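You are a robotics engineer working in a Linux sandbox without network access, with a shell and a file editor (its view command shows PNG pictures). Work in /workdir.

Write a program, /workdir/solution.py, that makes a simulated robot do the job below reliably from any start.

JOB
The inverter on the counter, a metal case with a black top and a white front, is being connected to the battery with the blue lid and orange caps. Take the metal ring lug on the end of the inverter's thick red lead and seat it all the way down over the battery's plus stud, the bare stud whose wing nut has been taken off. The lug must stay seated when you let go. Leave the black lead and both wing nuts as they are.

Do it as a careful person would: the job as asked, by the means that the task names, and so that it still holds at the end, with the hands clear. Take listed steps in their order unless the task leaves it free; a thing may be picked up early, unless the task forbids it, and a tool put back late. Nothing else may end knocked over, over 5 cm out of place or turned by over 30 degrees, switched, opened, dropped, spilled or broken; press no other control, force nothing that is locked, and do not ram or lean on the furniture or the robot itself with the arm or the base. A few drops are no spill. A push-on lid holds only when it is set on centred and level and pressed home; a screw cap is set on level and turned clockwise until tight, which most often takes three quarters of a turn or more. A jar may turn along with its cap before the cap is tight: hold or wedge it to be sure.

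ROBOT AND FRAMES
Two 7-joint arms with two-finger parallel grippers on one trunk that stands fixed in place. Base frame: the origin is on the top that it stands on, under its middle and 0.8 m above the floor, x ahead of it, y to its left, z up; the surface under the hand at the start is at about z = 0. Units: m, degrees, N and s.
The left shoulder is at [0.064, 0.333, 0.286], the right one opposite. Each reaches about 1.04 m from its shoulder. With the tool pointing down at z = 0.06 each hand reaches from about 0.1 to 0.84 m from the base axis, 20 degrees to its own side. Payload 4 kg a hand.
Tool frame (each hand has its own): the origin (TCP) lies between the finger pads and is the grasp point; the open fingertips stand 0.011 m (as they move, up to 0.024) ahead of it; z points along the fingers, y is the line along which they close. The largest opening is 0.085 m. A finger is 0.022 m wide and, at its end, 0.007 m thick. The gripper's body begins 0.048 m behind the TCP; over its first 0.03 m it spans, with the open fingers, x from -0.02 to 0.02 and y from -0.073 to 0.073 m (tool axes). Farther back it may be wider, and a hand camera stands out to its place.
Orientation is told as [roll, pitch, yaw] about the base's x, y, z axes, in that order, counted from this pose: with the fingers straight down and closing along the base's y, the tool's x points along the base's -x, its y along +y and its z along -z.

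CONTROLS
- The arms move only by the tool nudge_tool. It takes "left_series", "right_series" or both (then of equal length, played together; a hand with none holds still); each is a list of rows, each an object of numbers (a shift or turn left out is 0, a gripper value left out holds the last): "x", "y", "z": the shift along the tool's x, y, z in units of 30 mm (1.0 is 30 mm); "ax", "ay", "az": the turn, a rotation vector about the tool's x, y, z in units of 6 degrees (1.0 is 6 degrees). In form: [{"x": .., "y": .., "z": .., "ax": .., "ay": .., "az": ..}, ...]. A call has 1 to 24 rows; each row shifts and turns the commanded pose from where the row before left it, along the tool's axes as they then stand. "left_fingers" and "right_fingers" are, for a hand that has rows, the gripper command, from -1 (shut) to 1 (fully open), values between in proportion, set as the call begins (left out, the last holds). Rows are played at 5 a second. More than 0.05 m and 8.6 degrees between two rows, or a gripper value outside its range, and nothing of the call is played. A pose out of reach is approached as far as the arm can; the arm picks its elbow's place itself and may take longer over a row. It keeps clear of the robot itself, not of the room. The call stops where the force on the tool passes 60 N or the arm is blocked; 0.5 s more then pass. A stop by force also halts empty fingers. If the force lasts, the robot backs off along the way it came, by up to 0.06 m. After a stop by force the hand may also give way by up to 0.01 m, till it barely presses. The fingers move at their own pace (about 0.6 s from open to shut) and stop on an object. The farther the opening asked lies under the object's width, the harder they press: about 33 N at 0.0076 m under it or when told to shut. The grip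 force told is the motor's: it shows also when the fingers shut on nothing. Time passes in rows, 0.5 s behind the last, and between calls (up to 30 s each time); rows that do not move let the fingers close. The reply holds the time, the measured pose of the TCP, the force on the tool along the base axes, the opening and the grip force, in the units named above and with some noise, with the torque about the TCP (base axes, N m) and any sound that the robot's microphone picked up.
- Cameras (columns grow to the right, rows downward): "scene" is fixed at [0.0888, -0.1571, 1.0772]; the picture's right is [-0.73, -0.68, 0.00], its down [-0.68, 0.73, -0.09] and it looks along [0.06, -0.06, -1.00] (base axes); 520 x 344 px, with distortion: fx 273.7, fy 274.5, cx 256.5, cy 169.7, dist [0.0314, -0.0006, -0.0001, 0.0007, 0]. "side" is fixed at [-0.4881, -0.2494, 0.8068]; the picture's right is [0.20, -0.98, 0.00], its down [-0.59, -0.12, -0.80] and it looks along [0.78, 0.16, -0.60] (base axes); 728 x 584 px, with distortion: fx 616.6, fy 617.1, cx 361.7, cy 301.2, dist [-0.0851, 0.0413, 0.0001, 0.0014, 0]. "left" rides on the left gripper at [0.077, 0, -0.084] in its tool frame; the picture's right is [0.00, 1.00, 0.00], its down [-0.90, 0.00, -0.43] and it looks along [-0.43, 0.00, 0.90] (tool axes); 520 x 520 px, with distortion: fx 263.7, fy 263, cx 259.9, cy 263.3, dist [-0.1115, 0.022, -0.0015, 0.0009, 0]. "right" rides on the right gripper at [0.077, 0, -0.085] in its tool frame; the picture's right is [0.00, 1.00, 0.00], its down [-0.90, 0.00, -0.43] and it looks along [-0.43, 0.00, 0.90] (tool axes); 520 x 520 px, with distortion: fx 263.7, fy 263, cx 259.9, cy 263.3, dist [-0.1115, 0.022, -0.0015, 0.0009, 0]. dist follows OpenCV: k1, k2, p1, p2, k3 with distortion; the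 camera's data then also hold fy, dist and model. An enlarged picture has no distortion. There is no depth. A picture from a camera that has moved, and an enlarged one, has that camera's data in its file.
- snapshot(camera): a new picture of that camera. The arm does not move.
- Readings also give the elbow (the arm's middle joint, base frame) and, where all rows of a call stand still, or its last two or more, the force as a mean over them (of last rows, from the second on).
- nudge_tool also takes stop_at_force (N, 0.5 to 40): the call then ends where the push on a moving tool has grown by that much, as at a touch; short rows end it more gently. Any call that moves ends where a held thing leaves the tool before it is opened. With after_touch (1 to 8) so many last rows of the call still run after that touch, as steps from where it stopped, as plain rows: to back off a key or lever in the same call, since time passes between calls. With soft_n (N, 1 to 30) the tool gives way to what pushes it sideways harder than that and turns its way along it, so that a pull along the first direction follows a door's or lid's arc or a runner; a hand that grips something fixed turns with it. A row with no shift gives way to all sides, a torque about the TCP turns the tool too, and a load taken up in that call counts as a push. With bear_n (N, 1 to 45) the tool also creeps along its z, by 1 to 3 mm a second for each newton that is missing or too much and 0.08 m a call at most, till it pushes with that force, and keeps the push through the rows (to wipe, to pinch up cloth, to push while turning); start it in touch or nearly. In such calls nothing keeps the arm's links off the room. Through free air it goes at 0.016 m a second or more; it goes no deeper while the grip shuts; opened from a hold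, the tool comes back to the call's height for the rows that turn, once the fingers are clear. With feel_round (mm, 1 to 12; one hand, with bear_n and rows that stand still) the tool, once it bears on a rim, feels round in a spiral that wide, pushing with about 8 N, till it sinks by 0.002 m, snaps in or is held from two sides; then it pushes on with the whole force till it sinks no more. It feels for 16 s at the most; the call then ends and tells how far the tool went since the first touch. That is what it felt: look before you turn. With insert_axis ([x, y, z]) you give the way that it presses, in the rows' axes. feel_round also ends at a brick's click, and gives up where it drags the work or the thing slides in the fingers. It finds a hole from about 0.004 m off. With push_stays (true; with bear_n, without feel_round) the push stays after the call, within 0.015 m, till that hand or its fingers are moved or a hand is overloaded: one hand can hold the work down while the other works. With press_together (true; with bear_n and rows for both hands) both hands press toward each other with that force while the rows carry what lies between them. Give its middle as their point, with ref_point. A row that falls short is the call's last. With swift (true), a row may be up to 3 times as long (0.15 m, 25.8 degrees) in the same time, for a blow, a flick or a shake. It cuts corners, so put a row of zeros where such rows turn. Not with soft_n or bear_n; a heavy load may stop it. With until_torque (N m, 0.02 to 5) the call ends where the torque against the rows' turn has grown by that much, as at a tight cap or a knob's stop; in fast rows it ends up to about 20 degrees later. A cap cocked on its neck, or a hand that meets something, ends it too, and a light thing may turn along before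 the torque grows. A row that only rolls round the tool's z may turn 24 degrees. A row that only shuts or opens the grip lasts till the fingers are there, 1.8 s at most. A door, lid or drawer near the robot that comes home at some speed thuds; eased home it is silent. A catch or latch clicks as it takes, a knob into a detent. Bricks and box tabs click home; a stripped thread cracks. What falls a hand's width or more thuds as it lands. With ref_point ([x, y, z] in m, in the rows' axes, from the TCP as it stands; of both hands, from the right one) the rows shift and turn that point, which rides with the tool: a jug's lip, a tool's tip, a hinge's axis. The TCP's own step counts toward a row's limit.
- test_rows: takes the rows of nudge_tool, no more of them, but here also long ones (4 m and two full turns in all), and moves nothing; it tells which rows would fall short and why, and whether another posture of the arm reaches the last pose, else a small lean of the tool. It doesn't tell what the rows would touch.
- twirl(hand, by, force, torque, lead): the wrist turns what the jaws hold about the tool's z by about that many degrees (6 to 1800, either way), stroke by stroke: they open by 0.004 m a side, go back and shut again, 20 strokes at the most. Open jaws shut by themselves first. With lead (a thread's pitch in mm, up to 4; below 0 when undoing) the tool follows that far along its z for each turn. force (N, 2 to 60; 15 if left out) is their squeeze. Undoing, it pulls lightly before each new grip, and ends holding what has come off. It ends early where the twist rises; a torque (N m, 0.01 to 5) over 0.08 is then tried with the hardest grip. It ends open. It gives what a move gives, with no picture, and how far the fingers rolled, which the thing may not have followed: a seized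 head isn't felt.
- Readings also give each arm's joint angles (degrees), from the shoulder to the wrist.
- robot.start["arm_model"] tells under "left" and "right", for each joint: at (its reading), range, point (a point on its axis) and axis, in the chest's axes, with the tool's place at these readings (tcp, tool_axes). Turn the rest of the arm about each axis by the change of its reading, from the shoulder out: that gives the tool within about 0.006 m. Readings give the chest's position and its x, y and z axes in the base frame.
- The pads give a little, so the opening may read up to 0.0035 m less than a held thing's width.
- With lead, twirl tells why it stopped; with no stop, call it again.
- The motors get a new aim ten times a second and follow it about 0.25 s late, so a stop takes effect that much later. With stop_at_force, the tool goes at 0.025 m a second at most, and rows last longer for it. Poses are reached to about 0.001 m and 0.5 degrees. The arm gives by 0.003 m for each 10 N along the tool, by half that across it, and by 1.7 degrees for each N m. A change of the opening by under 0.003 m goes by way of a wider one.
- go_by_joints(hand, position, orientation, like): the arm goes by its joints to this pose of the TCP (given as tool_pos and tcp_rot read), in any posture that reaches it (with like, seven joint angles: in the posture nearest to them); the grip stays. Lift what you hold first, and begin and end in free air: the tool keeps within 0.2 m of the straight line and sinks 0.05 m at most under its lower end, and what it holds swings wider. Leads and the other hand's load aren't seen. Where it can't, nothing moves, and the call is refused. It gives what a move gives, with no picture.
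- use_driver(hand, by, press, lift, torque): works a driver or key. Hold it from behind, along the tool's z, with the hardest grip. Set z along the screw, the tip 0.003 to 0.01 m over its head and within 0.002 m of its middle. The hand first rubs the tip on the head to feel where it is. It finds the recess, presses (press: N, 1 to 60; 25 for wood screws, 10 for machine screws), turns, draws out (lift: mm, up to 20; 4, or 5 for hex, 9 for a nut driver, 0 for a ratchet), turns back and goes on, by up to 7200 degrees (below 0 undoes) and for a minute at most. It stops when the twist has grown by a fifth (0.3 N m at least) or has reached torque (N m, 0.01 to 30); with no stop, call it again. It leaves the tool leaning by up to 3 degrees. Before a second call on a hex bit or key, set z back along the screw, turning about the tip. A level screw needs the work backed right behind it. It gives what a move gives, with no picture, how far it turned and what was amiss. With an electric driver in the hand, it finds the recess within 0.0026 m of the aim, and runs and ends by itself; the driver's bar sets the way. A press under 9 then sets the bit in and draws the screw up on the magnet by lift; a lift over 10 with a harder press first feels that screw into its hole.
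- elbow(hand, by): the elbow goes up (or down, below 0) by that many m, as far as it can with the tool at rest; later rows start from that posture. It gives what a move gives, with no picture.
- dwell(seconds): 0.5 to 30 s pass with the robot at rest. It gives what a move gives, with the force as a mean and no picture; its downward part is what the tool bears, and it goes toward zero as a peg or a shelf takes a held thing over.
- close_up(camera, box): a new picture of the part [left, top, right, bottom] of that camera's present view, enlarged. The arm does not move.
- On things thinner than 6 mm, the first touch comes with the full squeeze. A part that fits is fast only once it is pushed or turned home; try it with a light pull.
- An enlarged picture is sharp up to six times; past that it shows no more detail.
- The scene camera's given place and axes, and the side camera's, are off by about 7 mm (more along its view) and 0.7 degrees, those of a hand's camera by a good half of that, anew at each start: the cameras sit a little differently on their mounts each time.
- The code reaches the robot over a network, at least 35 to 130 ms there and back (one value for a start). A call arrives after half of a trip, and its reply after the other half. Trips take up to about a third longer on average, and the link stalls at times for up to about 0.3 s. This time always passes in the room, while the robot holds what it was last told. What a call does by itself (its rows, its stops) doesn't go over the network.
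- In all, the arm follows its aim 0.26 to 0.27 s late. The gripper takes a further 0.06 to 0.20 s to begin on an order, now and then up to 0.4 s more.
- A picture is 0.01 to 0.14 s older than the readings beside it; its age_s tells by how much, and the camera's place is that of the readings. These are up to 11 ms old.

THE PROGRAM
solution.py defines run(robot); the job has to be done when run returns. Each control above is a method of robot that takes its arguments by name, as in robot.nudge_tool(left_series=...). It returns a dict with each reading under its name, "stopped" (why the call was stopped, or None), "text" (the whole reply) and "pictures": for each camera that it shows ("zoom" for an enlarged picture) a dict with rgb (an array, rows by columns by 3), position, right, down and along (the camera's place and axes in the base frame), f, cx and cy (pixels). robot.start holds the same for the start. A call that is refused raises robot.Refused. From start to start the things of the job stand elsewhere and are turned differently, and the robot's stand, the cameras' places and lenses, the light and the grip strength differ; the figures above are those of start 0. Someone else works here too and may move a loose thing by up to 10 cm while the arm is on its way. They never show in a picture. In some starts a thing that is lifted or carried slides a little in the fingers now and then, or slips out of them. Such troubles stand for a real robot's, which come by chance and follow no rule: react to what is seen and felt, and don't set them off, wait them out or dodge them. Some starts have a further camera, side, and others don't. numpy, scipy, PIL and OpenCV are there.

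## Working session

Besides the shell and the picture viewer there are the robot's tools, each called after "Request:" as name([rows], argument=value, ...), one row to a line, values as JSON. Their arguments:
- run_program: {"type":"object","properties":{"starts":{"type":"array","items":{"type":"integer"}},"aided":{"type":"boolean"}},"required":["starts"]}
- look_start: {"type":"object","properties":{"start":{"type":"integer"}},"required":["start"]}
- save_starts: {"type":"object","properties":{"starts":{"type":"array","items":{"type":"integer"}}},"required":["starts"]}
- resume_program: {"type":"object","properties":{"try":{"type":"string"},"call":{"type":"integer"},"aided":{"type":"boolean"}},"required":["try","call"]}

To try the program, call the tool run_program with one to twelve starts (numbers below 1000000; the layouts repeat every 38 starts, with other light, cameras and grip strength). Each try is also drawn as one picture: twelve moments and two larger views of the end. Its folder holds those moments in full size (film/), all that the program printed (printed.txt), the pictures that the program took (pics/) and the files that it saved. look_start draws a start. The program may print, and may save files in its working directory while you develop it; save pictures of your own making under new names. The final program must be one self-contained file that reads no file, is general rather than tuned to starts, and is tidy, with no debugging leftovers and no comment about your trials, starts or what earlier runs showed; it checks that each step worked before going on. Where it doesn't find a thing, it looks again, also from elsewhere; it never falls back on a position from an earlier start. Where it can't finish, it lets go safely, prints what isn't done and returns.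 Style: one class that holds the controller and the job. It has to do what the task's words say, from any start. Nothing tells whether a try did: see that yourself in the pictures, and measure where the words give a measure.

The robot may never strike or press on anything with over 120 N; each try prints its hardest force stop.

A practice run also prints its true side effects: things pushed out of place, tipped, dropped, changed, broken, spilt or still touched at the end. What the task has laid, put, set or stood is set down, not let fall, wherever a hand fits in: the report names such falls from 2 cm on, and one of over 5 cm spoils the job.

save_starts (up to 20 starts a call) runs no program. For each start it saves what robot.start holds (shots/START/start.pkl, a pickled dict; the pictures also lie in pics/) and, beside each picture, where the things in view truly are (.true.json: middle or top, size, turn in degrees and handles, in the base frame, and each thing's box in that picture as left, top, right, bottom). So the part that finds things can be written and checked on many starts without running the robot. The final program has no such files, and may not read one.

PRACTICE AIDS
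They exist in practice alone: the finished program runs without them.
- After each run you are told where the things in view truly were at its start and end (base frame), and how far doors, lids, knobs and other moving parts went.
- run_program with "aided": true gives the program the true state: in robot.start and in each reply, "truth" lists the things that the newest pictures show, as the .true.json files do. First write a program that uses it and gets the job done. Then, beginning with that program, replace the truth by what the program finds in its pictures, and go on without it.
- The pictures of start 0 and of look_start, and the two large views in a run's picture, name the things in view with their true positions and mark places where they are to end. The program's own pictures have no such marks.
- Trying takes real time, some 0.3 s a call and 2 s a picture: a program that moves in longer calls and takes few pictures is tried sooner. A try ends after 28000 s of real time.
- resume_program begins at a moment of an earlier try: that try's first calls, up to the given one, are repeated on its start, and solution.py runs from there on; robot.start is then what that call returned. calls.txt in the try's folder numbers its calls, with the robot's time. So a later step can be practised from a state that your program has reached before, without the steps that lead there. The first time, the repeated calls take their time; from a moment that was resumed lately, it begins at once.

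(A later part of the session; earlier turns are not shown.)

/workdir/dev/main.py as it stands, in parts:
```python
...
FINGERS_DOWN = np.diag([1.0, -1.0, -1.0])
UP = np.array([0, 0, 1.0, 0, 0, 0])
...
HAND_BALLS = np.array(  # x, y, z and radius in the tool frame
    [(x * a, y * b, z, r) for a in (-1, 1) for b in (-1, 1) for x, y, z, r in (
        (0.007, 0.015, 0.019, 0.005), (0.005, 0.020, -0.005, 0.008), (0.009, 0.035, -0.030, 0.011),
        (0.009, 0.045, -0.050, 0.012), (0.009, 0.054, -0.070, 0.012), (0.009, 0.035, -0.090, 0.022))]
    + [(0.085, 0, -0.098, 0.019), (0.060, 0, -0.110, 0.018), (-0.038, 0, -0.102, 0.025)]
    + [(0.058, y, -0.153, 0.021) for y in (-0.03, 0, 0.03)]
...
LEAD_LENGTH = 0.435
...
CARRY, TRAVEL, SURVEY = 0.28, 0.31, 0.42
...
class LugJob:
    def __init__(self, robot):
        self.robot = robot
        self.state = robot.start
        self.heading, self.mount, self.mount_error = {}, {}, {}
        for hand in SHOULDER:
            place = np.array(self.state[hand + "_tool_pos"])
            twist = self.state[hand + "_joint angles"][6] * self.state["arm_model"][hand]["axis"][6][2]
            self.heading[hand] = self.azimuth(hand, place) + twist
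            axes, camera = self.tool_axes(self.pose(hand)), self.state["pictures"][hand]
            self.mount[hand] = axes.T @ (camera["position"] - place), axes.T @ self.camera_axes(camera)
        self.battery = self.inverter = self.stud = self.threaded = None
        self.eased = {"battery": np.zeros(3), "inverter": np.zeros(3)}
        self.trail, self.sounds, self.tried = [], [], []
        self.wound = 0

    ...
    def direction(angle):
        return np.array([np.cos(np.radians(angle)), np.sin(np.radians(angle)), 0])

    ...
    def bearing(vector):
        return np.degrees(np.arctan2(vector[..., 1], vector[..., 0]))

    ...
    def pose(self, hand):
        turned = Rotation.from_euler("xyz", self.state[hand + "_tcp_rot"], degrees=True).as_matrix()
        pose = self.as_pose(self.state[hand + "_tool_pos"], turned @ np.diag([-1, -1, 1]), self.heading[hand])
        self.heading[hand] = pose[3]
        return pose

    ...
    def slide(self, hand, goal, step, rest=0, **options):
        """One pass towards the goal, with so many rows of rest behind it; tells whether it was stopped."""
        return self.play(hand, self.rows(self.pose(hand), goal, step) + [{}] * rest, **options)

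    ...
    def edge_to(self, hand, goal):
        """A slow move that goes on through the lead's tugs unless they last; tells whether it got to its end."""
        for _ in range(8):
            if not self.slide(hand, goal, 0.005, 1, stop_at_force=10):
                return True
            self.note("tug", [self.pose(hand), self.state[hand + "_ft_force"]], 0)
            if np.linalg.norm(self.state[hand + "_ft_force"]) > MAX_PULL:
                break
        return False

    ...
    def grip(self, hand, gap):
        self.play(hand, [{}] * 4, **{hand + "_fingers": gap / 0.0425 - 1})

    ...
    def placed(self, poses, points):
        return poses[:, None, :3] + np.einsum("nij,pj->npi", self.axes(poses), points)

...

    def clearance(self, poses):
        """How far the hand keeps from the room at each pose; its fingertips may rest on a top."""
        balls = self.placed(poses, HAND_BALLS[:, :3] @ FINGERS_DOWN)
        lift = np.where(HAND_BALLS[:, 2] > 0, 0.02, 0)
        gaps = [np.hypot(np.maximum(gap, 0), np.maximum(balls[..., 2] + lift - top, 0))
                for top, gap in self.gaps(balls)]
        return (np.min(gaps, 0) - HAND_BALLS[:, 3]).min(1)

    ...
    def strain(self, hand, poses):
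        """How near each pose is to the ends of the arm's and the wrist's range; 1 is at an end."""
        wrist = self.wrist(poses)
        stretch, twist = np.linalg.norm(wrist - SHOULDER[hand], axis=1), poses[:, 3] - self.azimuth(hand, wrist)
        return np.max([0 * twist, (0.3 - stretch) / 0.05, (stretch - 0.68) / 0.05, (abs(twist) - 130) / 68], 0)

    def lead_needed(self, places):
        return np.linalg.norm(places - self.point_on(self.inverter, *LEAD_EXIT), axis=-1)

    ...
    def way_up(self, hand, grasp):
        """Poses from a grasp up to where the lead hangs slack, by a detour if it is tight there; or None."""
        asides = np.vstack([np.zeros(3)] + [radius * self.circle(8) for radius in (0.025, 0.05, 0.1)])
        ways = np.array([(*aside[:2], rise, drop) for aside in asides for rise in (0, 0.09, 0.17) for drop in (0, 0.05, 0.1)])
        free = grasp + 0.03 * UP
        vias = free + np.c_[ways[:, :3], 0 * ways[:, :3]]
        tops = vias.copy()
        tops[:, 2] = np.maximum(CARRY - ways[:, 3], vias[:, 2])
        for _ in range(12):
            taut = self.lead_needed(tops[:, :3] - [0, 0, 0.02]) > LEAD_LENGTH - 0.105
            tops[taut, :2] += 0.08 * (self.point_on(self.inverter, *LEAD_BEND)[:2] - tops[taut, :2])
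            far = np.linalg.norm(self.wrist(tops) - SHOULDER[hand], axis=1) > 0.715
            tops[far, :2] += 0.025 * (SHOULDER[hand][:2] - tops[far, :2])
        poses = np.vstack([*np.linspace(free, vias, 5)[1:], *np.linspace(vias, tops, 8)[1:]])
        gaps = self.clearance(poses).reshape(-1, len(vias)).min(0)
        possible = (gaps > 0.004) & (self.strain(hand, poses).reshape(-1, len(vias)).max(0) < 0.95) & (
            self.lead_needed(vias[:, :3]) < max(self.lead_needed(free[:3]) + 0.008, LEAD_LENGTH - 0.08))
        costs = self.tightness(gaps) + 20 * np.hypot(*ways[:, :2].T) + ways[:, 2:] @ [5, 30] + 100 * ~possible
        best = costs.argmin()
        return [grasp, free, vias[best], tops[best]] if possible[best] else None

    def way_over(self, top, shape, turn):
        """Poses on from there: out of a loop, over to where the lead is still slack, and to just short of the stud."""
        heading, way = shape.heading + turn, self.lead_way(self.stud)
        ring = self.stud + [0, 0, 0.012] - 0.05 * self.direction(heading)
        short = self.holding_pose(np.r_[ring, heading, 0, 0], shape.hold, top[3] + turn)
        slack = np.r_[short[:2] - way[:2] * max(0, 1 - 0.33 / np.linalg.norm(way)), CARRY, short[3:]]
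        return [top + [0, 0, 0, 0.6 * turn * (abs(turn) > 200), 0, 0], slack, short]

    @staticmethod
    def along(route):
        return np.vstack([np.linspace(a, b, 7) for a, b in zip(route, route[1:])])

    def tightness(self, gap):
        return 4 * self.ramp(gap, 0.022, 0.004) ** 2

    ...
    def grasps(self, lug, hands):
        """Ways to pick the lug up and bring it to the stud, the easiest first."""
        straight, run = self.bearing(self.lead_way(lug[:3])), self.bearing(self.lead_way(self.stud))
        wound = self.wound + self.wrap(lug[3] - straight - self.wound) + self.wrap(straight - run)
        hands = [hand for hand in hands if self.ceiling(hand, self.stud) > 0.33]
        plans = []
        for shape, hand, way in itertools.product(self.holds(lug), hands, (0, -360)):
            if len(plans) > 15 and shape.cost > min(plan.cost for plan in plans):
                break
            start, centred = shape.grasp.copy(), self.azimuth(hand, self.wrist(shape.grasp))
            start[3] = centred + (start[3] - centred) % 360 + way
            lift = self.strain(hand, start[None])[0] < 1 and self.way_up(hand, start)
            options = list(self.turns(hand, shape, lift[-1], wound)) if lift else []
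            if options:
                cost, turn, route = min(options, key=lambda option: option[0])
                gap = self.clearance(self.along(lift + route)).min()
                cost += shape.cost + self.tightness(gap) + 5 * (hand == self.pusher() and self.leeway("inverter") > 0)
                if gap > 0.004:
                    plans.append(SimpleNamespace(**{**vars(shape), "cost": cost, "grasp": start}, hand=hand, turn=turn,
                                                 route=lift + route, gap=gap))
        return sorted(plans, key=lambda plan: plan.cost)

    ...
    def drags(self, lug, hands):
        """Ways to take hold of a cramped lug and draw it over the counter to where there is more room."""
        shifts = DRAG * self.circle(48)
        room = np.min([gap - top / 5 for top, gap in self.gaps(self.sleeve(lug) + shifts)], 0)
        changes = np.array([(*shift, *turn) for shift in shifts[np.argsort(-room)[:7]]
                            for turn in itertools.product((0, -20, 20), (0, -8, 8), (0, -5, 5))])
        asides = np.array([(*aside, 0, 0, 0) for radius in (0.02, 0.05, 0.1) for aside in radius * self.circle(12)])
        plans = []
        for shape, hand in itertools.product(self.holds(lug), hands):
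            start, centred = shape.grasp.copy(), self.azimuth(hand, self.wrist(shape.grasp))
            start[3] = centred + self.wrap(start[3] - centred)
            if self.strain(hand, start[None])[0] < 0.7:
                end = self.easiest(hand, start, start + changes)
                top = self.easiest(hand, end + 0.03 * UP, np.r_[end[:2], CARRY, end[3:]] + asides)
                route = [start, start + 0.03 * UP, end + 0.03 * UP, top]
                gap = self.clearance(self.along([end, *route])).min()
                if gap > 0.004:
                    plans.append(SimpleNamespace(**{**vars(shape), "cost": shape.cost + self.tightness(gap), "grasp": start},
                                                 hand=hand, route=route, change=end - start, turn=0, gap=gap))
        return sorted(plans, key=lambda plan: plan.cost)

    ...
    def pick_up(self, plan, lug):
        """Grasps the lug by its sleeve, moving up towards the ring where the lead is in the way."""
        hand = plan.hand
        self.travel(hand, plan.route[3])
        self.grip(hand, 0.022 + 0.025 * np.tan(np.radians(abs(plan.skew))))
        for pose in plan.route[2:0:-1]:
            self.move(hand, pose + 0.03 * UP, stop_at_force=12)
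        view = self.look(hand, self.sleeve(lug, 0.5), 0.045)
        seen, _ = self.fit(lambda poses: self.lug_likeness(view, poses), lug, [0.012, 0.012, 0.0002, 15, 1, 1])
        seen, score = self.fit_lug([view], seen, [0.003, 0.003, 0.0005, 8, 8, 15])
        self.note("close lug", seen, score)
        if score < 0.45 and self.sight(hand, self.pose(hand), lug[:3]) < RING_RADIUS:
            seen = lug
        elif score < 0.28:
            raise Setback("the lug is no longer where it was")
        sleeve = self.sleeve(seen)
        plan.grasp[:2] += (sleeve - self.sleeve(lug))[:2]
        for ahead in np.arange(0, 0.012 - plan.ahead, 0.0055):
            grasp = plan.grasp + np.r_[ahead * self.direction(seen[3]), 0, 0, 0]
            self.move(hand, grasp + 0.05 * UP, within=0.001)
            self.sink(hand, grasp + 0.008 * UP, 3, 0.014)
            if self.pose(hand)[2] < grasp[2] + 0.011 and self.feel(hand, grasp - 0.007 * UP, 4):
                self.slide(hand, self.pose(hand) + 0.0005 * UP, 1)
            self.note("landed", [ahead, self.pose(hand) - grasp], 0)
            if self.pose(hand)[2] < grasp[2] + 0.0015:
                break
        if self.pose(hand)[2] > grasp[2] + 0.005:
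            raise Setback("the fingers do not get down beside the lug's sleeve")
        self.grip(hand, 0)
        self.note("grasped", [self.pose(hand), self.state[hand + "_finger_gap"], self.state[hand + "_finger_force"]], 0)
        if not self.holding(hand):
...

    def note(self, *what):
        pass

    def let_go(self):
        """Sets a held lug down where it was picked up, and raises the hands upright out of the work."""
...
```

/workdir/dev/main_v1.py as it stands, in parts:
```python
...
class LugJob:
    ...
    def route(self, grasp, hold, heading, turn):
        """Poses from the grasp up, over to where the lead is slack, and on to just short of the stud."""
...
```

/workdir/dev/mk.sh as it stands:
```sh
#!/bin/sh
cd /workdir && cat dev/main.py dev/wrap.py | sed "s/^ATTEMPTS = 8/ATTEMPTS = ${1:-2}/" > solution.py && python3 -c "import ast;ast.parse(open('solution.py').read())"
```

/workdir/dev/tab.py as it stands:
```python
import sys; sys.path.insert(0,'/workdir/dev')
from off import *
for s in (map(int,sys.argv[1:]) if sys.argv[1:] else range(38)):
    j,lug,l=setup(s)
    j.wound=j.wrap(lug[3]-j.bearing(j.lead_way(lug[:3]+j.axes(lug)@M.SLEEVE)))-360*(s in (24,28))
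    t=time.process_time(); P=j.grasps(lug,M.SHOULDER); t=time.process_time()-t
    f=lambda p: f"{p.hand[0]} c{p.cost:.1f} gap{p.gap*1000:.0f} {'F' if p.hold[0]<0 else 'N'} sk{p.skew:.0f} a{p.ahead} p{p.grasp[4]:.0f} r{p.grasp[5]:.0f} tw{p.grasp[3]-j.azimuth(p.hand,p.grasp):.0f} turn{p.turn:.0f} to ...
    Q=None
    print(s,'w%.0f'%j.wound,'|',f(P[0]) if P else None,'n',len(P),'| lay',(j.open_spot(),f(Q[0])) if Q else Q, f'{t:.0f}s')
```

```bash
cd /workdir; for s in 26 27; do grep -vE "stud:|mount:|candidates|  push|held|carry|wound" runs/071_start$s/log.txt | sed 's/right hand would fall short: //; s/; another posture of the arm reaches the last pose//; s/(1 is at the shoulder)//' | cut -c1-170; echo; done
```

```text
[8 13.9] battery: [  0.31     0.1395 276.    ] | 0.78 err [-1.   0.5] 0.0
[13 18.4] inverter: [0.3055 0.5815 0.    ] | 0.73 
[21 30.1] lug: [  0.1602   0.3412   0.0098 297.0582  -1.0478   3.4111] | 0.82 err [ 0.7 -2.4  6.7] 0.1 tilt 0
[41 67.4] lug: [  0.1593   0.3417   0.0041 297.3925  -0.7302   3.6357] | 0.85 err [-0.3 -1.9  1.1] 0.4 tilt 0
[43 71.8] test: row 4, 5, 6 (row 4: the arm would meet the robot's body; short by 0.007 m and 2.0 degrees) | 0 
[43 71.8] unfollowable: [  0.1482   0.3689   0.0272 142.3925 -27.       3.    ] [  0.2003   0.3128   0.28   142.3925 -19.       3.    ] | 0 
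[44 71.8] plan: right cost 9.0 gap 0.005 grasp [  0.1508   0.3625   0.0272 -27.6075  18.      -3.    ] flip False skew 35.0 turn 0 | 0 
[51 92.0] close lug: [  0.1601   0.3429   0.0048 297.5972   2.2097   3.1709] | 0.81 err [ 0.4 -0.8  2.7] 0.6 tilt 0
[57 108.1] landed: 0.0 [-0.0004  0.0008 -0.0014  0.2075  0.      0.2   ] | 0 
[58] stopped stopped in row 1 (right hand): the force on the tool passed its limit at 60 N (the readings are from after the stop); the commanded pose is now the me
[58 109.5] grasped: [  0.1562   0.3673   0.0359 -28.      17.9     -2.4   ] 0.0 19.6 | 0 
[58 109.5] SETBACK: the fingers did not close on the lug's sleeve | 0 
[68 141.2] battery: [  0.31    0.138 276.   ] | 0.78 err [-1. -1.] 0.0
[75 150.5] lug: [  0.1594   0.3389   0.0085 297.3144  -4.869    6.9928] | 0.85 err [ 0.6 -1.7  4.1] 1.3 tilt 0
[85 172.4] lug: [  0.1587   0.3393   0.0052 296.9084   0.4709   2.4493] | 0.85 err [ 0.3 -1.3  2.6] 0.9 tilt 0
[87 176.2] test: row 6 (row 6: the arm would meet the robot's body; short by 0.012 m and 0.0 degrees) | 0 
[87 176.2] unfollowable: [  0.1455   0.3664   0.0288 -23.0916  18.       3.    ] [ 0.15    0.3284  0.28   -3.0916 26.      8.    ] | 0 
[88 176.2] plan: right cost 8.6 gap 0.005 grasp [  0.15     0.3603   0.0286 -28.0916  15.      -3.    ] flip False skew 35.0 turn 0 | 0 
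[94 195.8] close lug: [  0.1594   0.3401   0.0054 298.5835   1.1352   4.0777] | 0.81 err [ 0.5 -0.8  2.9] 2.6 tilt 0
[102 213.5] landed: 0.0 [-0.0006  0.0008 -0.0031  0.0916 -0.      0.3   ] | 0 
[103 215.3] grasped: [  0.1574   0.3625   0.0302 -28.7     14.8     -2.    ] 0.0111 25.4 | 0 
[104 216.8] tug: [  0.1641   0.3648   0.0302 -34.5     12.4     -1.4   ] [1.2, -0.2, 0.6] | 0 
[105 218.7] tug: [  0.1727   0.3701   0.0306 -42.9      9.4      0.6   ] [-1.8, -2.4, 1.1] | 0 
[106 220.4] dragged: [  0.1881   0.3744   0.0311 -47.9      7.       2.    ] 0.0109 [-8.7, -7.1, 2.6] | 0 
[122 255.5] lug: [  0.1948   0.3529   0.0082 319.7397  -3.1515   1.9147] | 0.81 err [ 0.6 -1.2  4.3] -0.3 tilt 0
[132 276.6] lug: [  0.1942   0.3529   0.0039 320.7017  -3.5476   4.6774] | 0.83 err [-0.3 -1.5 -0.1] 0.7 tilt 0
[134 280.7] plan: right cost 4.8 gap 0.006 grasp [  0.1705   0.3731   0.0247 -49.2983  12.      -3.    ] flip False skew -10.0 turn -54 | 0 
[141 306.8] close lug: [  0.1937   0.3543   0.0042 320.851    0.5166  -1.0841] | 0.77 err [-0.6  0.   1.6] 0.9 tilt 0
[149 325.1] landed: 0.0 [-0.0002  0.0001  0.0017  0.0983 -0.2     0.1   ] | 0 
[157 341.9] landed: 0.0055 [-0.0001 -0.0001  0.0017  0.0983 -0.1    -0.2   ] | 0 
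[166 359.2] landed: 0.011 [-0.0002  0.0006  0.0018  0.2983 -0.3     0.1   ] | 0 
[167 360.8] grasped: [  0.1783   0.3686   0.0278 -48.9     12.      -2.9   ] 0.0109 25.3 | 0 
[184 396.7] over: [ 0.     -0.0005  0.0004 -0.0219 -0.1135  0.1609] [-0.4, 1.5, -1.7] | 0 
[195 411.7] down: False [-0.0003  0.0001 -0.0113 -0.0478 -0.0908 -0.0417] [-0.3, 0.6, -1.0] | 0 
[196 413.8] hooked: True [ 0.0016 -0.0001  0.0009  0.1     0.1     0.1   ] | 0 
[202] heard: snap
[202 421.9] pushed: (3, 0) [ 0.0002  0.001  -0.0002 -0.0049 -0.2722  0.2609] 0.0 [-0.5, 2.7, 5.0] True | 0 
[206 427.7] pulled: 256.3802 [2.6, 5.9, -5.9] True | 0 
[217 453.7] END: snapped True ([0.255, 0.25, 0.221], -102.0, 0) | 0 

[8 14.4] battery: [ 0.329   0.1455 84.    ] | 0.82 err [-4.   3.5] 0.0
[13 19.4] inverter: [0.3075 0.579  0.    ] | 0.58 
[20 29.4] lug: [  0.1403   0.3667   0.0039 125.3787  -0.8446  -8.274 ] | 0.82 err [ 0.8 -4.6 -0.2] -1.6 tilt 2
[39 67.9] lug: [  0.1389   0.3718   0.0022 125.6011   2.81    -5.2849] | 0.81 err [-0.5  0.7 -0.7] -1.4 tilt 2
[42 73.7] plan: right cost 6.2 gap 0.004 grasp [  0.1605   0.3454   0.0274 130.6011 -15.       6.    ] flip False skew 5.0 turn 0 | 0 
[47 91.7] close lug: [  0.1384   0.3708   0.0025 125.7039  -0.1677   0.6239] | 0.81 err [-0.7 -0.2 -1.4] -1.3 tilt 2
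[53 107.6] landed: 0.0 [ 0.0002  0.0001  0.0002  0.1989 -0.1    -0.2   ] | 0 
[54 109.5] grasped: [  0.161    0.3447   0.0287 130.8    -15.1      5.7   ] 0.0101 20.2 | 0 
[55 112.1] dragged: [  0.2005   0.3466   0.0308 150.5     -7.2      0.9   ] 0.0101 [-1.1, -1.4, 2.7] | 0 
[70 144.7] lug: [  0.1819   0.3636   0.0034 122.5176   0.3244  -8.7061] | 0.84 err [ 0.5 -5.1 -0.3] -1.5 tilt 3
[70 144.7] lacking: battery 0.4727 0.0121 [0. 0. 0.] | 0 
[86 185.3] battery: [ 0.3275  0.157  85.    ] | 0.82 err [-5.5  3. ] 0.0
[86 185.3] lacking: battery 0.46 0 [-0.0015  0.0115  1.    ] | 0 
[93 195.1] lug: [  0.1788   0.3728   0.0044 122.8612   5.4973   0.994 ] | 0.76 err [-2.3  4.5  2.4] -1.1 tilt 3
[102 221.1] lug: [  0.181    0.3683   0.0045 123.0636   2.418   -4.6457] | 0.8 err [-0.1 -0.2  1.4] -0.9 tilt 3
[104 225.4] plan: right cost 4.1 gap 0.006 grasp [  0.1986   0.3411   0.0263 133.0636   0.       0.    ] flip False skew 10.0 turn 108 | 0 
[109 250.7] close lug: [  0.1806   0.3683   0.0042 122.5492  -5.8491   7.1743] | 0.82 err [-0.2 -0.2 -1.5] -1.5 tilt 3
[115 267.1] landed: 0.0 [-0.0005 -0.0007  0.0001 -0.3636  0.2     0.2   ] | 0 
[116 268.9] grasped: [  0.1976   0.3401   0.0254 132.6      0.2      0.2   ] 0.0106 20.9 | 0 
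[122 284.9] tug: [  0.2653   0.3064   0.2208 133.5     -0.3     -0.3   ] [-1.0, 4.6, -1.0] | 0 
[123 287.8] tug: [  0.2919   0.2818   0.246  133.       0.1     -0.2   ] [0.2, 4.0, -0.5] | 0 
[124 289.2] tug: [  0.293    0.2821   0.2469 132.7     -0.1      0.2   ] [0.5, 2.3, 0.7] | 0 
[125 290.4] tug: [  0.2931   0.282    0.247  132.8     -0.1      0.    ] [-0.6, 3.4, 0.9] | 0 
[126 291.7] tug: [  0.2939   0.2817   0.2473 133.      -0.1      0.1   ] [0.7, 2.0, 0.1] | 0 
[127 292.9] tug: [  0.2935   0.2814   0.2477 133.4     -0.2     -0.2   ] [0.1, 3.7, 0.7] | 0 
[128 294.1] tug: [  0.2936   0.2813   0.2476 133.       0.1      0.2   ] [0.7, 2.8, 1.4] | 0 
[129 295.4] tug: [  0.2937   0.2814   0.2479 132.9      0.1      0.    ] [-0.4, 2.0, 0.9] | 0 
[129 295.4] SETBACK: the lead holds the lug back | 0 
[130 296.7] tug: [  0.2932   0.2814   0.2472 132.6      0.4      0.1   ] [1.0, 4.8, 1.2] | 0 
[131 298.0] tug: [  0.2921   0.2815   0.2471 132.9      0.6      0.4   ] [-2.3, 2.1, 0.6] | 0 
[132 299.3] tug: [  0.2919   0.2813   0.2472 132.7      0.5     -0.2   ] [0.5, 3.6, 0.8] | 0 
[133 300.6] tug: [  0.2921   0.2815   0.2472 132.6      0.5      0.1   ] [-1.3, 1.2, 0.3] | 0 
[134 301.9] tug: [  0.292    0.2818   0.247  132.9      0.9      0.2   ] [0.0, 1.4, 1.2] | 0 
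[135 304.5] tug: [  0.2692   0.2986   0.226  133.       0.1      0.2   ] [-2.0, 0.9, 3.3] | 0 
[136 305.9] tug: [  0.2693   0.2998   0.2248 132.8      0.1      0.    ] [-0.1, -0.1, 2.5] | 0 
[137 307.2] tug: [  0.2678   0.3009   0.2244 132.8      0.       0.    ] [-1.3, 1.9, 2.5] | 0 
[138 308.6] tug: [  0.2687   0.3003   0.2252 132.9     -0.2      0.    ] [-0.7, 2.0, 2.0] | 0 
[139 309.9] tug: [  0.2682   0.3002   0.2247 132.9      0.1     -0.3   ] [0.7, 1.9, 1.7] | 0 
[140 311.2] tug: [  0.2684   0.3006   0.2246 132.8      0.      -0.3   ] [-0.4, 1.9, 2.4] | 0 
[141 312.4] tug: [  0.2687   0.3005   0.2246 132.9      0.1      0.3   ] [-0.7, 1.2, 0.7] | 0 
[142 313.7] tug: [  0.2684   0.2999   0.2246 132.9      0.1      0.2   ] [-0.6, 0.9, 1.5] | 0 
[143 315.0] tug: [  0.2687   0.2999   0.2247 132.8      0.2      0.    ] [-0.2, 1.4, 1.3] | 0 
[144 316.3] tug: [  0.2684   0.3004   0.2245 132.8      0.2      0.1   ] [-0.9, 1.2, 1.2] | 0 
[145 317.7] tug: [  0.2682   0.2995   0.2248 132.7      0.1     -0.2   ] [-0.3, 2.5, 1.6] | 0 
[146 319.0] tug: [  0.2686   0.3      0.2252 132.8      0.      -0.1   ] [0.2, 2.2, 2.0] | 0 
[147 320.2] tug: [  0.2681   0.2997   0.2245 132.8      0.3     -0.3   ] [0.4, 2.1, 1.4] | 0 
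[148 321.6] tug: [  0.2681   0.3      0.2246 132.8      0.1     -0.3   ] [-0.2, 1.0, 2.4] | 0 
[149 322.9] tug: [  0.2681   0.2999   0.2246 132.8      0.2     -0.1   ] [-0.8, 1.4, 1.4] | 0 
[150 324.2] tug: [  0.2685   0.3002   0.2245 132.9     -0.1      0.3   ] [-1.7, 1.8, 2.4] | 0 
[151 325.5] tug: [  0.2683   0.2992   0.2248 132.8      0.      -0.2   ] [0.0, 1.8, 1.3] | 0 
[152 326.8] tug: [  0.2688   0.3002   0.2245 132.7      0.2      0.2   ] [-0.3, 1.3, 1.3] | 0 
[153 328.1] tug: [  0.2689   0.3006   0.2247 132.7      0.2      0.2   ] [-0.5, 1.3, 1.6] | 0 
[154] heard: thud
[159 343.7] battery: [ 0.3275  0.157  85.    ] | 0.82 err [-5.5  4. ] 0.0
[166 355.2] lug: [  0.1658   0.3132   0.0069 134.8892   2.5087  -7.588 ] | 0.85 err [-0.4 -5.   0.9] -2.1 tilt 6
[176 389.1] lug: [  0.166    0.3181   0.0047 135.0072   2.8447  -4.3533] | 0.84 err [-0.1 -0.  -1.2] -2.0 tilt 6
[178 393.2] plan: right cost 8.1 gap 0.004 grasp [  0.1877   0.2951   0.0279 -74.9928  -3.       3.    ] flip True skew -30.0 turn 136 | 0 
[184 420.1] close lug: [  0.1664   0.3194   0.004  137.921    1.9046  -0.5971] | 0.85 err [ 1.1  2.1 -2.2] 0.9 tilt 6
[193 440.1] landed: 0.0 [ 0.0002 -0.0003  0.0047 -0.0072  0.1     0.1   ] | 0 
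[199 455.7] landed: 0.0055 [-0.      0.      0.0075 -0.4072 -0.3    -0.    ] | 0 
[206 473.0] landed: 0.011 [ 0.0012 -0.0003  0.0115 -0.4072 -0.4    -0.1   ] | 0 
[206 473.0] SETBACK: the fingers do not get down beside the lug's sleeve | 0 
[210 486.4] END: snapped False ([0.179, 0.305, 0.009], 137.0, 6) | 0 
```

```bash
cd /workdir && python3 - <<'E'
s=open('dev/main.py').read()
s=s.replace('''    def clearance(self, poses):
        """How far the hand keeps from the room at each pose; its fingertips may rest on a top."""
        balls = self.placed(poses, HAND_BALLS[:, :3] @ FINGERS_DOWN)
        lift = np.where(HAND_BALLS[:, 2] > 0, 0.02, 0)
''','''    def clearance(self, poses, aloft=False):
        """How far the hand keeps from the room at each pose; unless it is aloft, its fingertips may rest on a top."""
        balls = self.placed(poses, HAND_BALLS[:, :3] @ FINGERS_DOWN)
        lift = np.where(HAND_BALLS[:, 2] > 0, -0.012 if aloft else 0.02, 0)
''')
s=s.replace('''        poses = np.vstack([*np.linspace(free, vias, 5)[1:], *np.linspace(vias, tops, 8)[1:]])
        gaps = self.clearance(poses).reshape(-1, len(vias)).min(0)
        possible = (gaps > 0.004) & (self.strain(hand, poses).reshape(-1, len(vias)).max(0) < 0.95) & (
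''','''        low, high = np.vstack(np.linspace(free, vias, 5)[1:]), np.vstack(np.linspace(vias, tops, 8)[1:])
        gaps = np.r_[self.clearance(low), self.clearance(high, aloft=True)].reshape(-1, len(vias)).min(0)
        possible = (gaps > 0.004) & (self.strain(hand, np.r_[low, high]).reshape(-1, len(vias)).max(0) < 0.95) & (
''')
s=s.replace('''                if gap > 0.004:
                    plans.append(SimpleNamespace(**{**vars(shape), "cost": cost,''','''                if min(gap, self.clearance(self.along([lift[-1], *route[:2]]), aloft=True).min()) > 0.004:
                    plans.append(SimpleNamespace(**{**vars(shape), "cost": cost,''')
s=s.replace('''        self.grip(hand, 0.022 + 0.025 * np.tan(np.radians(abs(plan.skew))))
''','''        wider = 0.025 * np.tan(np.radians(abs(plan.skew)))
        self.grip(hand, 0.022 + wider)
''')
s=s.replace("self.slide(hand, self.pose(hand) + 0.0005 * UP, 1)","self.slide(hand, self.pose(hand) + max(0.0005, 0.1 * wider) * UP, 1)")
open('dev/main.py','w').write(s)
E
python3 dev/tab.py > /tmp/tab_after2.txt 2>&1 & python3 /tmp/h3.py | grep PLANS; wait; diff <(sed 's/ n [0-9]* |.*//' /tmp/tab_before.txt) <(sed 's/ n [0-9]* |.*//' /tmp/tab_after2.txt); nproc
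```

```text
PLANS []
PLANS []
PLANS [('left', 30.2, array([146.0095, -18.    ,  12.    ]), 20.0, 0.004), ('left', 34.4, array([146.0095, -24.    ,  15.    ]), 20.0, 0.005)]
PLANS []
6c6
< 5 w-163 | r c0.8 gap20 N sk-15 a0.0 p-3 r0 tw-17 turn152 to186 via[0. 0. 0.] top0.28
---
> 5 w-163 | r c1.6 gap14 N sk-5 a0.0 p-3 r3 tw-7 turn142 to186 via[0. 0. 9.] top0.28
13,14c13,14
< 12 w-94 | l c0.6 gap23 N sk10 a0.0 p0 r0 tw-152 turn88 to216 via[2. 1. 9.] top0.28
< 13 w-76 | r c1.6 gap15 N sk-10 a0.0 p-12 r0 tw32 turn94 to201 via[0. 0. 0.] top0.28
---
> 12 w-94 | l c0.6 gap29 N sk10 a0.0 p0 r0 tw-152 turn88 to216 via[1. 2. 9.] top0.28
> 13 w-76 | l c2.1 gap16 N sk-5 a0.0 p-15 r0 tw-172 turn104 to216 via[0. 0. 0.] top0.28
27c27
< 26 w102 | r c9.0 gap7 F sk25 a0.0 p-27 r3 tw59 turn-82 to240 via[ 5. -2.  9.] top0.23
---
> 26 w102 | r c9.1 gap4 N sk35 a0.009 p15 r0 tw-111 turn-77 to255 via[ 5. -2. 17.] top0.23
29c29
< 28 w-259 | r c5.1 gap6 N sk-10 a0.0 p-9 r0 tw-88 turn244 to199 via[ 1. -2.  9.] top0.28
---
> 28 w-259 | r c5.1 gap6 N sk-10 a0.0 p-9 r0 tw-88 turn244 to199 via[ 1. -2. 17.] top0.28
31,32c31,32
< 30 w-110 | r c0.4 gap20 N sk5 a0.0 p-3 r0 tw17 turn92 to186 via[0. 0. 0.] top0.28
< 31 w-129 | r c1.4 gap21 N sk25 a0.0 p-3 r0 tw26 turn88 to186 via[0. 0. 0.] top0.28
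---
> 30 w-110 | l c1.1 gap20 N sk5 a0.0 p-3 r0 tw-185 turn122 to216 via[ 2. -1.  9.] top0.18
> 31 w-129 | r c1.7 gap17 N sk-20 a0.0 p-3 r3 tw-19 turn133 to186 via[0. 0. 0.] top0.28
38c38
< 37 w-156 | r c7.5 gap10 N sk50 a0.0 p21 r0 tw58 turn75 to186 via[-1.  2.  0.] top0.28
---
> 37 w-156 | r c7.9 gap8 N sk35 a0.009 p21 r0 tw42 turn90 to186 via[-1.  2.  9.] top0.28
2
```

```bash
cd /workdir && python3 - <<'E'
s=open('dev/main.py').read()
s=s.replace("-0.012 if aloft","-0.005 if aloft")
a=s.index("        low, high = np.vstack(np.linspace(free"); b=s.index("        best = costs.argmin()\n        return [grasp, free")
s=s[:a]+'''        low, high = np.vstack(np.linspace(free, vias, 5)[1:]), np.vstack(np.linspace(vias, tops, 8)[1:])
        gaps = np.r_[self.clearance(low), self.clearance(high, aloft=True)].reshape(-1, len(vias)).min(0)
        strains = self.strain(hand, np.r_[low, high]).reshape(-1, len(vias)).max(0)
        tautness = self.lead_needed(vias[:, :3]) - max(self.lead_needed(free[:3]) + 0.008, LEAD_LENGTH - 0.08)
        possible = (gaps > 0.004) & (strains < 0.95) & (tautness < 0.025)
        costs = self.tightness(gaps) + 20 * np.hypot(*ways[:, :2].T) + ways[:, 2:] @ [5, 30] \\
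            + (tautness > 0) * (2 + 40 * tautness) + 100 * ~possible
'''+s[b:]
s=s.replace("for rise in (0, 0.09, 0.17) for","for rise in (0, 0.09, 0.2) for")
open('dev/main.py','w').write(s)
E
python3 dev/tab.py > /tmp/tab_after2.txt 2>&1 & python3 /tmp/h3.py | tail -29 | cut -c1-250; wait; diff <(sed 's/ n [0-9]* |.*//' /tmp/tab_before.txt) <(sed 's/ n [0-9]* |.*//' /tmp/tab_after2.txt)
```

```text
  0.2 [  0.1978   0.3409   0.0264 133.0095   0.       0.    ] sk 10.0 gap 0.005 st 0.14 [array([  0.1978,   0.3409,   0.1464, 133.0095,   0.    ,   0.    ]), array([  0.2317,   0.312 ,   0.23  , 133.0095,   0.    ,   0.    ])] 6
  0.4 [  0.1971   0.3401   0.0276 123.0095  -3.      -3.    ] sk 0.0 gap 0.004 st 0.00 [array([  0.1971,   0.3401,   0.1476, 123.0095,  -3.    ,  -3.    ]), array([  0.2904,   0.298 ,   0.28  , 123.0095,  -3.    ,  -3.    ])] 1
  0.5 [  0.1973   0.3399   0.028  123.0095  -6.      -3.    ] sk 0.0 gap 0.007 st 0.00 [array([  0.1877,   0.3629,   0.148 , 123.0095,  -6.    ,  -3.    ]), array([  0.2852,   0.3106,   0.28  , 123.0095,  -6.    ,  -3.    ])] 0
  1.0 [  0.1974   0.3393   0.0288 113.0095 -12.      -3.    ] sk -10.0 gap 0.005 st 0.00 [array([  0.1878,   0.3624,   0.1488, 113.0095, -12.    ,  -3.    ]), array([  0.2645,   0.3472,   0.28  , 113.0095, -12.    ,  -3.    ])] 0
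  1.4 [  0.1984   0.3418   0.027  148.0095   0.       3.    ] sk 25.0 gap 0.004 st 0.46 [array([  0.1984,   0.3418,   0.147 , 148.0095,   0.    ,   3.    ]), array([  0.2131,   0.3114,   0.18  , 148.0095,   0.    ,   3.    ])] 6
  2.5 [  0.1973   0.342    0.0282 -61.9905 -12.       0.    ] sk -5.0 gap 0.005 st 1.16 None None
  2.8 [  0.1965   0.3414   0.0285 -66.9905  -9.       3.    ] sk -10.0 gap 0.007 st 0.77 None None
  2.9 [  0.1959   0.3392   0.0293  98.0095 -12.      -6.    ] sk -25.0 gap 0.004 st 0.00 [array([  0.1959,   0.3392,   0.1493,  98.0095, -12.    ,  -6.    ]), array([  0.2567,   0.3439,   0.28  ,  98.0095, -12.    ,  -6.    ])] 0
  3.3 [  0.1924   0.3465   0.0289 108.0095 -15.      -3.    ] sk -15.0 gap 0.006 st 0.00 [array([  0.202 ,   0.3696,   0.1489, 108.0095, -15.    ,  -3.    ]), array([  0.2433,   0.3682,   0.28  , 108.0095, -15.    ,  -3.    ])] 0
  3.7 [  0.1963   0.3426   0.0288 -46.9905 -21.       0.    ] sk 10.0 gap 0.004 st 1.54 None None
  3.9 [  0.1968   0.3414   0.028  -86.9905  -6.       3.    ] sk -30.0 gap 0.009 st 0.69 [array([  0.2159,   0.2952,   0.258 , -86.9905,  -6.    ,   3.    ]), array([  0.3291,   0.2207,   0.28  , -86.9905,  -6.    ,   3.    ])] 4
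  4.0 [  0.1987   0.3428   0.0281 163.0095  -3.       6.    ] sk 40.0 gap 0.005 st 0.79 None None
  4.1 [  0.1918   0.3458   0.0294 118.0095 -15.      -6.    ] sk -5.0 gap 0.007 st 0.00 [array([  0.2014,   0.3689,   0.1494, 118.0095, -15.    ,  -6.    ]), array([  0.2611,   0.367 ,   0.28  , 118.0095, -15.    ,  -6.    ])] 0
  4.1 [  0.1991   0.3428   0.0286 163.0095  -6.       6.    ] sk 40.0 gap 0.009 st 0.78 None None
  4.2 [  0.1939   0.3492   0.0278 158.0095  -6.       3.    ] sk 35.0 gap 0.008 st 0.49 [array([  0.1939,   0.3492,   0.1478, 158.0095,  -6.    ,   3.    ]), array([  0.2091,   0.3179,   0.18  , 158.0095,  -6.    ,   3.    ])] 0
  4.3 [  0.1922   0.3462   0.029   98.0095 -18.      -3.    ] sk -25.0 gap 0.005 st 0.00 [array([  0.2113,   0.3924,   0.059 ,  98.0095, -18.    ,  -3.    ]), array([  0.2512,   0.3875,   0.28  ,  98.0095, -18.    ,  -3.    ])] 0
  4.4 [  0.1968   0.3412   0.0276 -91.9905  -3.       3.    ] sk -35.0 gap 0.011 st 0.62 None None
  4.7 [  0.1979   0.3414   0.0275 -96.9905  -6.       0.    ] sk -40.0 gap 0.009 st 0.79 None None
  4.8 [  0.1919   0.3485   0.0274 -76.9905  -3.       3.    ] sk -20.0 gap 0.007 st 0.43 [array([  0.215 ,   0.3389,   0.1474, -76.9905,  -3.    ,   3.    ]), array([  0.2111,   0.3222,   0.18  , -76.9905,  -3.    ,   3.    ])] 4
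  4.9 [  0.1968   0.3403   0.028  -86.9905   6.       3.    ] sk -30.0 gap 0.006 st 0.53 [array([  0.2064,   0.3634,   0.148 , -86.9905,   6.    ,   3.    ]), array([  0.2698,   0.3195,   0.28  , -86.9905,   6.    ,   3.    ])] 0
  5.0 [  0.1969   0.3413   0.0276 -96.9905  -3.       3.    ] sk -40.0 gap 0.012 st 0.69 None None
  5.5 [  0.2001   0.3427   0.0296 168.0095 -15.       6.    ] sk 45.0 gap 0.004 st 0.90 None None
  5.7 [  0.1977   0.3433   0.029  -21.9905  -9.      -6.    ] sk 35.0 gap 0.005 st 1.01 None None
  5.7 [  0.1992   0.3419   0.0288 178.0095 -12.       3.    ] sk 55.0 gap 0.004 st 0.74 None None
  5.8 [  0.1955   0.3507   0.0288 143.0095  -6.       9.    ] sk 20.0 gap 0.004 st 0.94 None None
PLANS [('right', 8.1, array([-86.9905,  -6.    ,   3.    ]), -30.0, 0.004)]
PLANS []
PLANS [('right', 6.8, array([-78.9905,  -6.    ,   3.    ]), -25.0, 0.007), ('left', 30.2, array([146.0095, -18.    ,  12.    ]), 20.0, 0.004), ('left', 34.4, array([146.0095, -24.    ,  15.    ]), 20.0, 0.005)]
PLANS [('right', 7.1, array([-85.9905,  -6.    ,   3.    ]), -25.0, 0.005)]
13c13
< 12 w-94 | l c0.6 gap23 N sk10 a0.0 p0 r0 tw-152 turn88 to216 via[2. 1. 9.] top0.28
---
> 12 w-94 | l c0.6 gap29 N sk10 a0.0 p0 r0 tw-152 turn88 to216 via[1. 2. 9.] top0.28
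27c27
< 26 w102 | r c9.0 gap7 F sk25 a0.0 p-27 r3 tw59 turn-82 to240 via[ 5. -2.  9.] top0.23
---
> 26 w102 | r c9.1 gap4 N sk35 a0.009 p15 r0 tw-111 turn-77 to255 via[ 9. -4. 20.] top0.26
29c29
< 28 w-259 | r c5.1 gap6 N sk-10 a0.0 p-9 r0 tw-88 turn244 to199 via[ 1. -2.  9.] top0.28
---
> 28 w-259 | r c5.1 gap6 N sk-10 a0.0 p-9 r0 tw-88 turn244 to199 via[ 1. -2. 20.] top0.28
```

```bash
cd /workdir && python3 - <<'E'
s=open('dev/main.py').read()
s=s.replace('''        return [top + [0, 0, 0, 0.6 * turn * (abs(turn) > 200), 0, 0], slack, short]
''','''        climb = (CARRY - top[2]) * (0.4 * self.direction(self.bearing(slack - top)) + UP[:3])
        return [top + [*climb, 0.6 * turn * (abs(turn) > 200), 0, 0], slack, short]
''')
open('dev/main.py','w').write(s)
E
python3 /tmp/h3.py | grep PLANS | cut -c1-250; cp dev/main.py dev/main_v10.py; cat > dev/final.py <<'E'
"""Builds the final program from dev/main.py by dropping the development notes."""
import ast,re
s=open('/workdir/dev/main.py').read()
s=s.replace("    def note(self, *what):\n        pass\n\n","")
s=''.join(l for l in s.splitlines(True) if 'self.note(' not in l)
s=s.replace(", turn=0, gap=gap","").replace(", gap=gap","")
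ast.parse(s); open('/workdir/dev/final_solution.py','w').write(s)
t=ast.parse(s)
names=[n.id for n in ast.walk(t) if isinstance(n,ast.Name) and isinstance(n.ctx,ast.Load)]
attrs=[n.attr for n in ast.walk(t) if isinstance(n,ast.Attribute) and isinstance(n.ctx,ast.Load)]
for n in t.body:
    if isinstance(n,ast.Assign):
        for x in ast.walk(n.targets[0]):
            if isinstance(x,ast.Name) and x.id not in names: print('unused const',x.id)
for f in ast.walk(t):
    if isinstance(f,ast.FunctionDef):
        if f.name not in attrs+names and f.name not in('__init__',): print('unused def',f.name)
        loads={n.id for n in ast.walk(f) if isinstance(n,ast.Name) and isinstance(n.ctx,ast.Load)}
        for x in {n.id for n in ast.walk(f) if isinstance(n,ast.Name) and isinstance(n.ctx,ast.Store)}|{a.arg for a in f.args.args}:
            if x not in loads and x not in('_',): print('unused var',f.name,x)
print(len(s.splitlines()),'lines; long:',[i+1 for i,l in enumerate(s.splitlines()) if len(l)>120])
E
python3 dev/final.py
```

```text
PLANS [('right', 4.4, array([133.0095,   0.    ,   0.    ]), 10.0, 0.005), ('right', 8.1, array([-86.9905,  -6.    ,   3.    ]), -30.0, 0.004), ('right', 21.1, array([158.0095,  -6.    ,   3.    ]), 35.0, 0.008)]
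PLANS [('right', 9.9, array([-76.9905,  -3.    ,   3.    ]), -20.0, 0.005), ('right', 21.8, array([158.0095,  -6.    ,   3.    ]), 35.0, 0.006)]
PLANS [('right', 4.1, array([131.0095,   0.    ,   0.    ]), 5.0, 0.006), ('right', 4.8, array([136.0095,   0.    ,   0.    ]), 10.0, 0.005), ('right', 6.8, array([-78.9905,  -6.    ,   3.    ]), -25.0, 0.007)]
PLANS [('right', 4.7, array([134.0095,   0.    ,   0.    ]), 15.0, 0.005), ('right', 7.1, array([-85.9905,  -6.    ,   3.    ]), -25.0, 0.005)]
unused var ceiling self
1235 lines; long: [295, 517, 667, 704, 729, 738, 803, 815, 1033, 1086]
```

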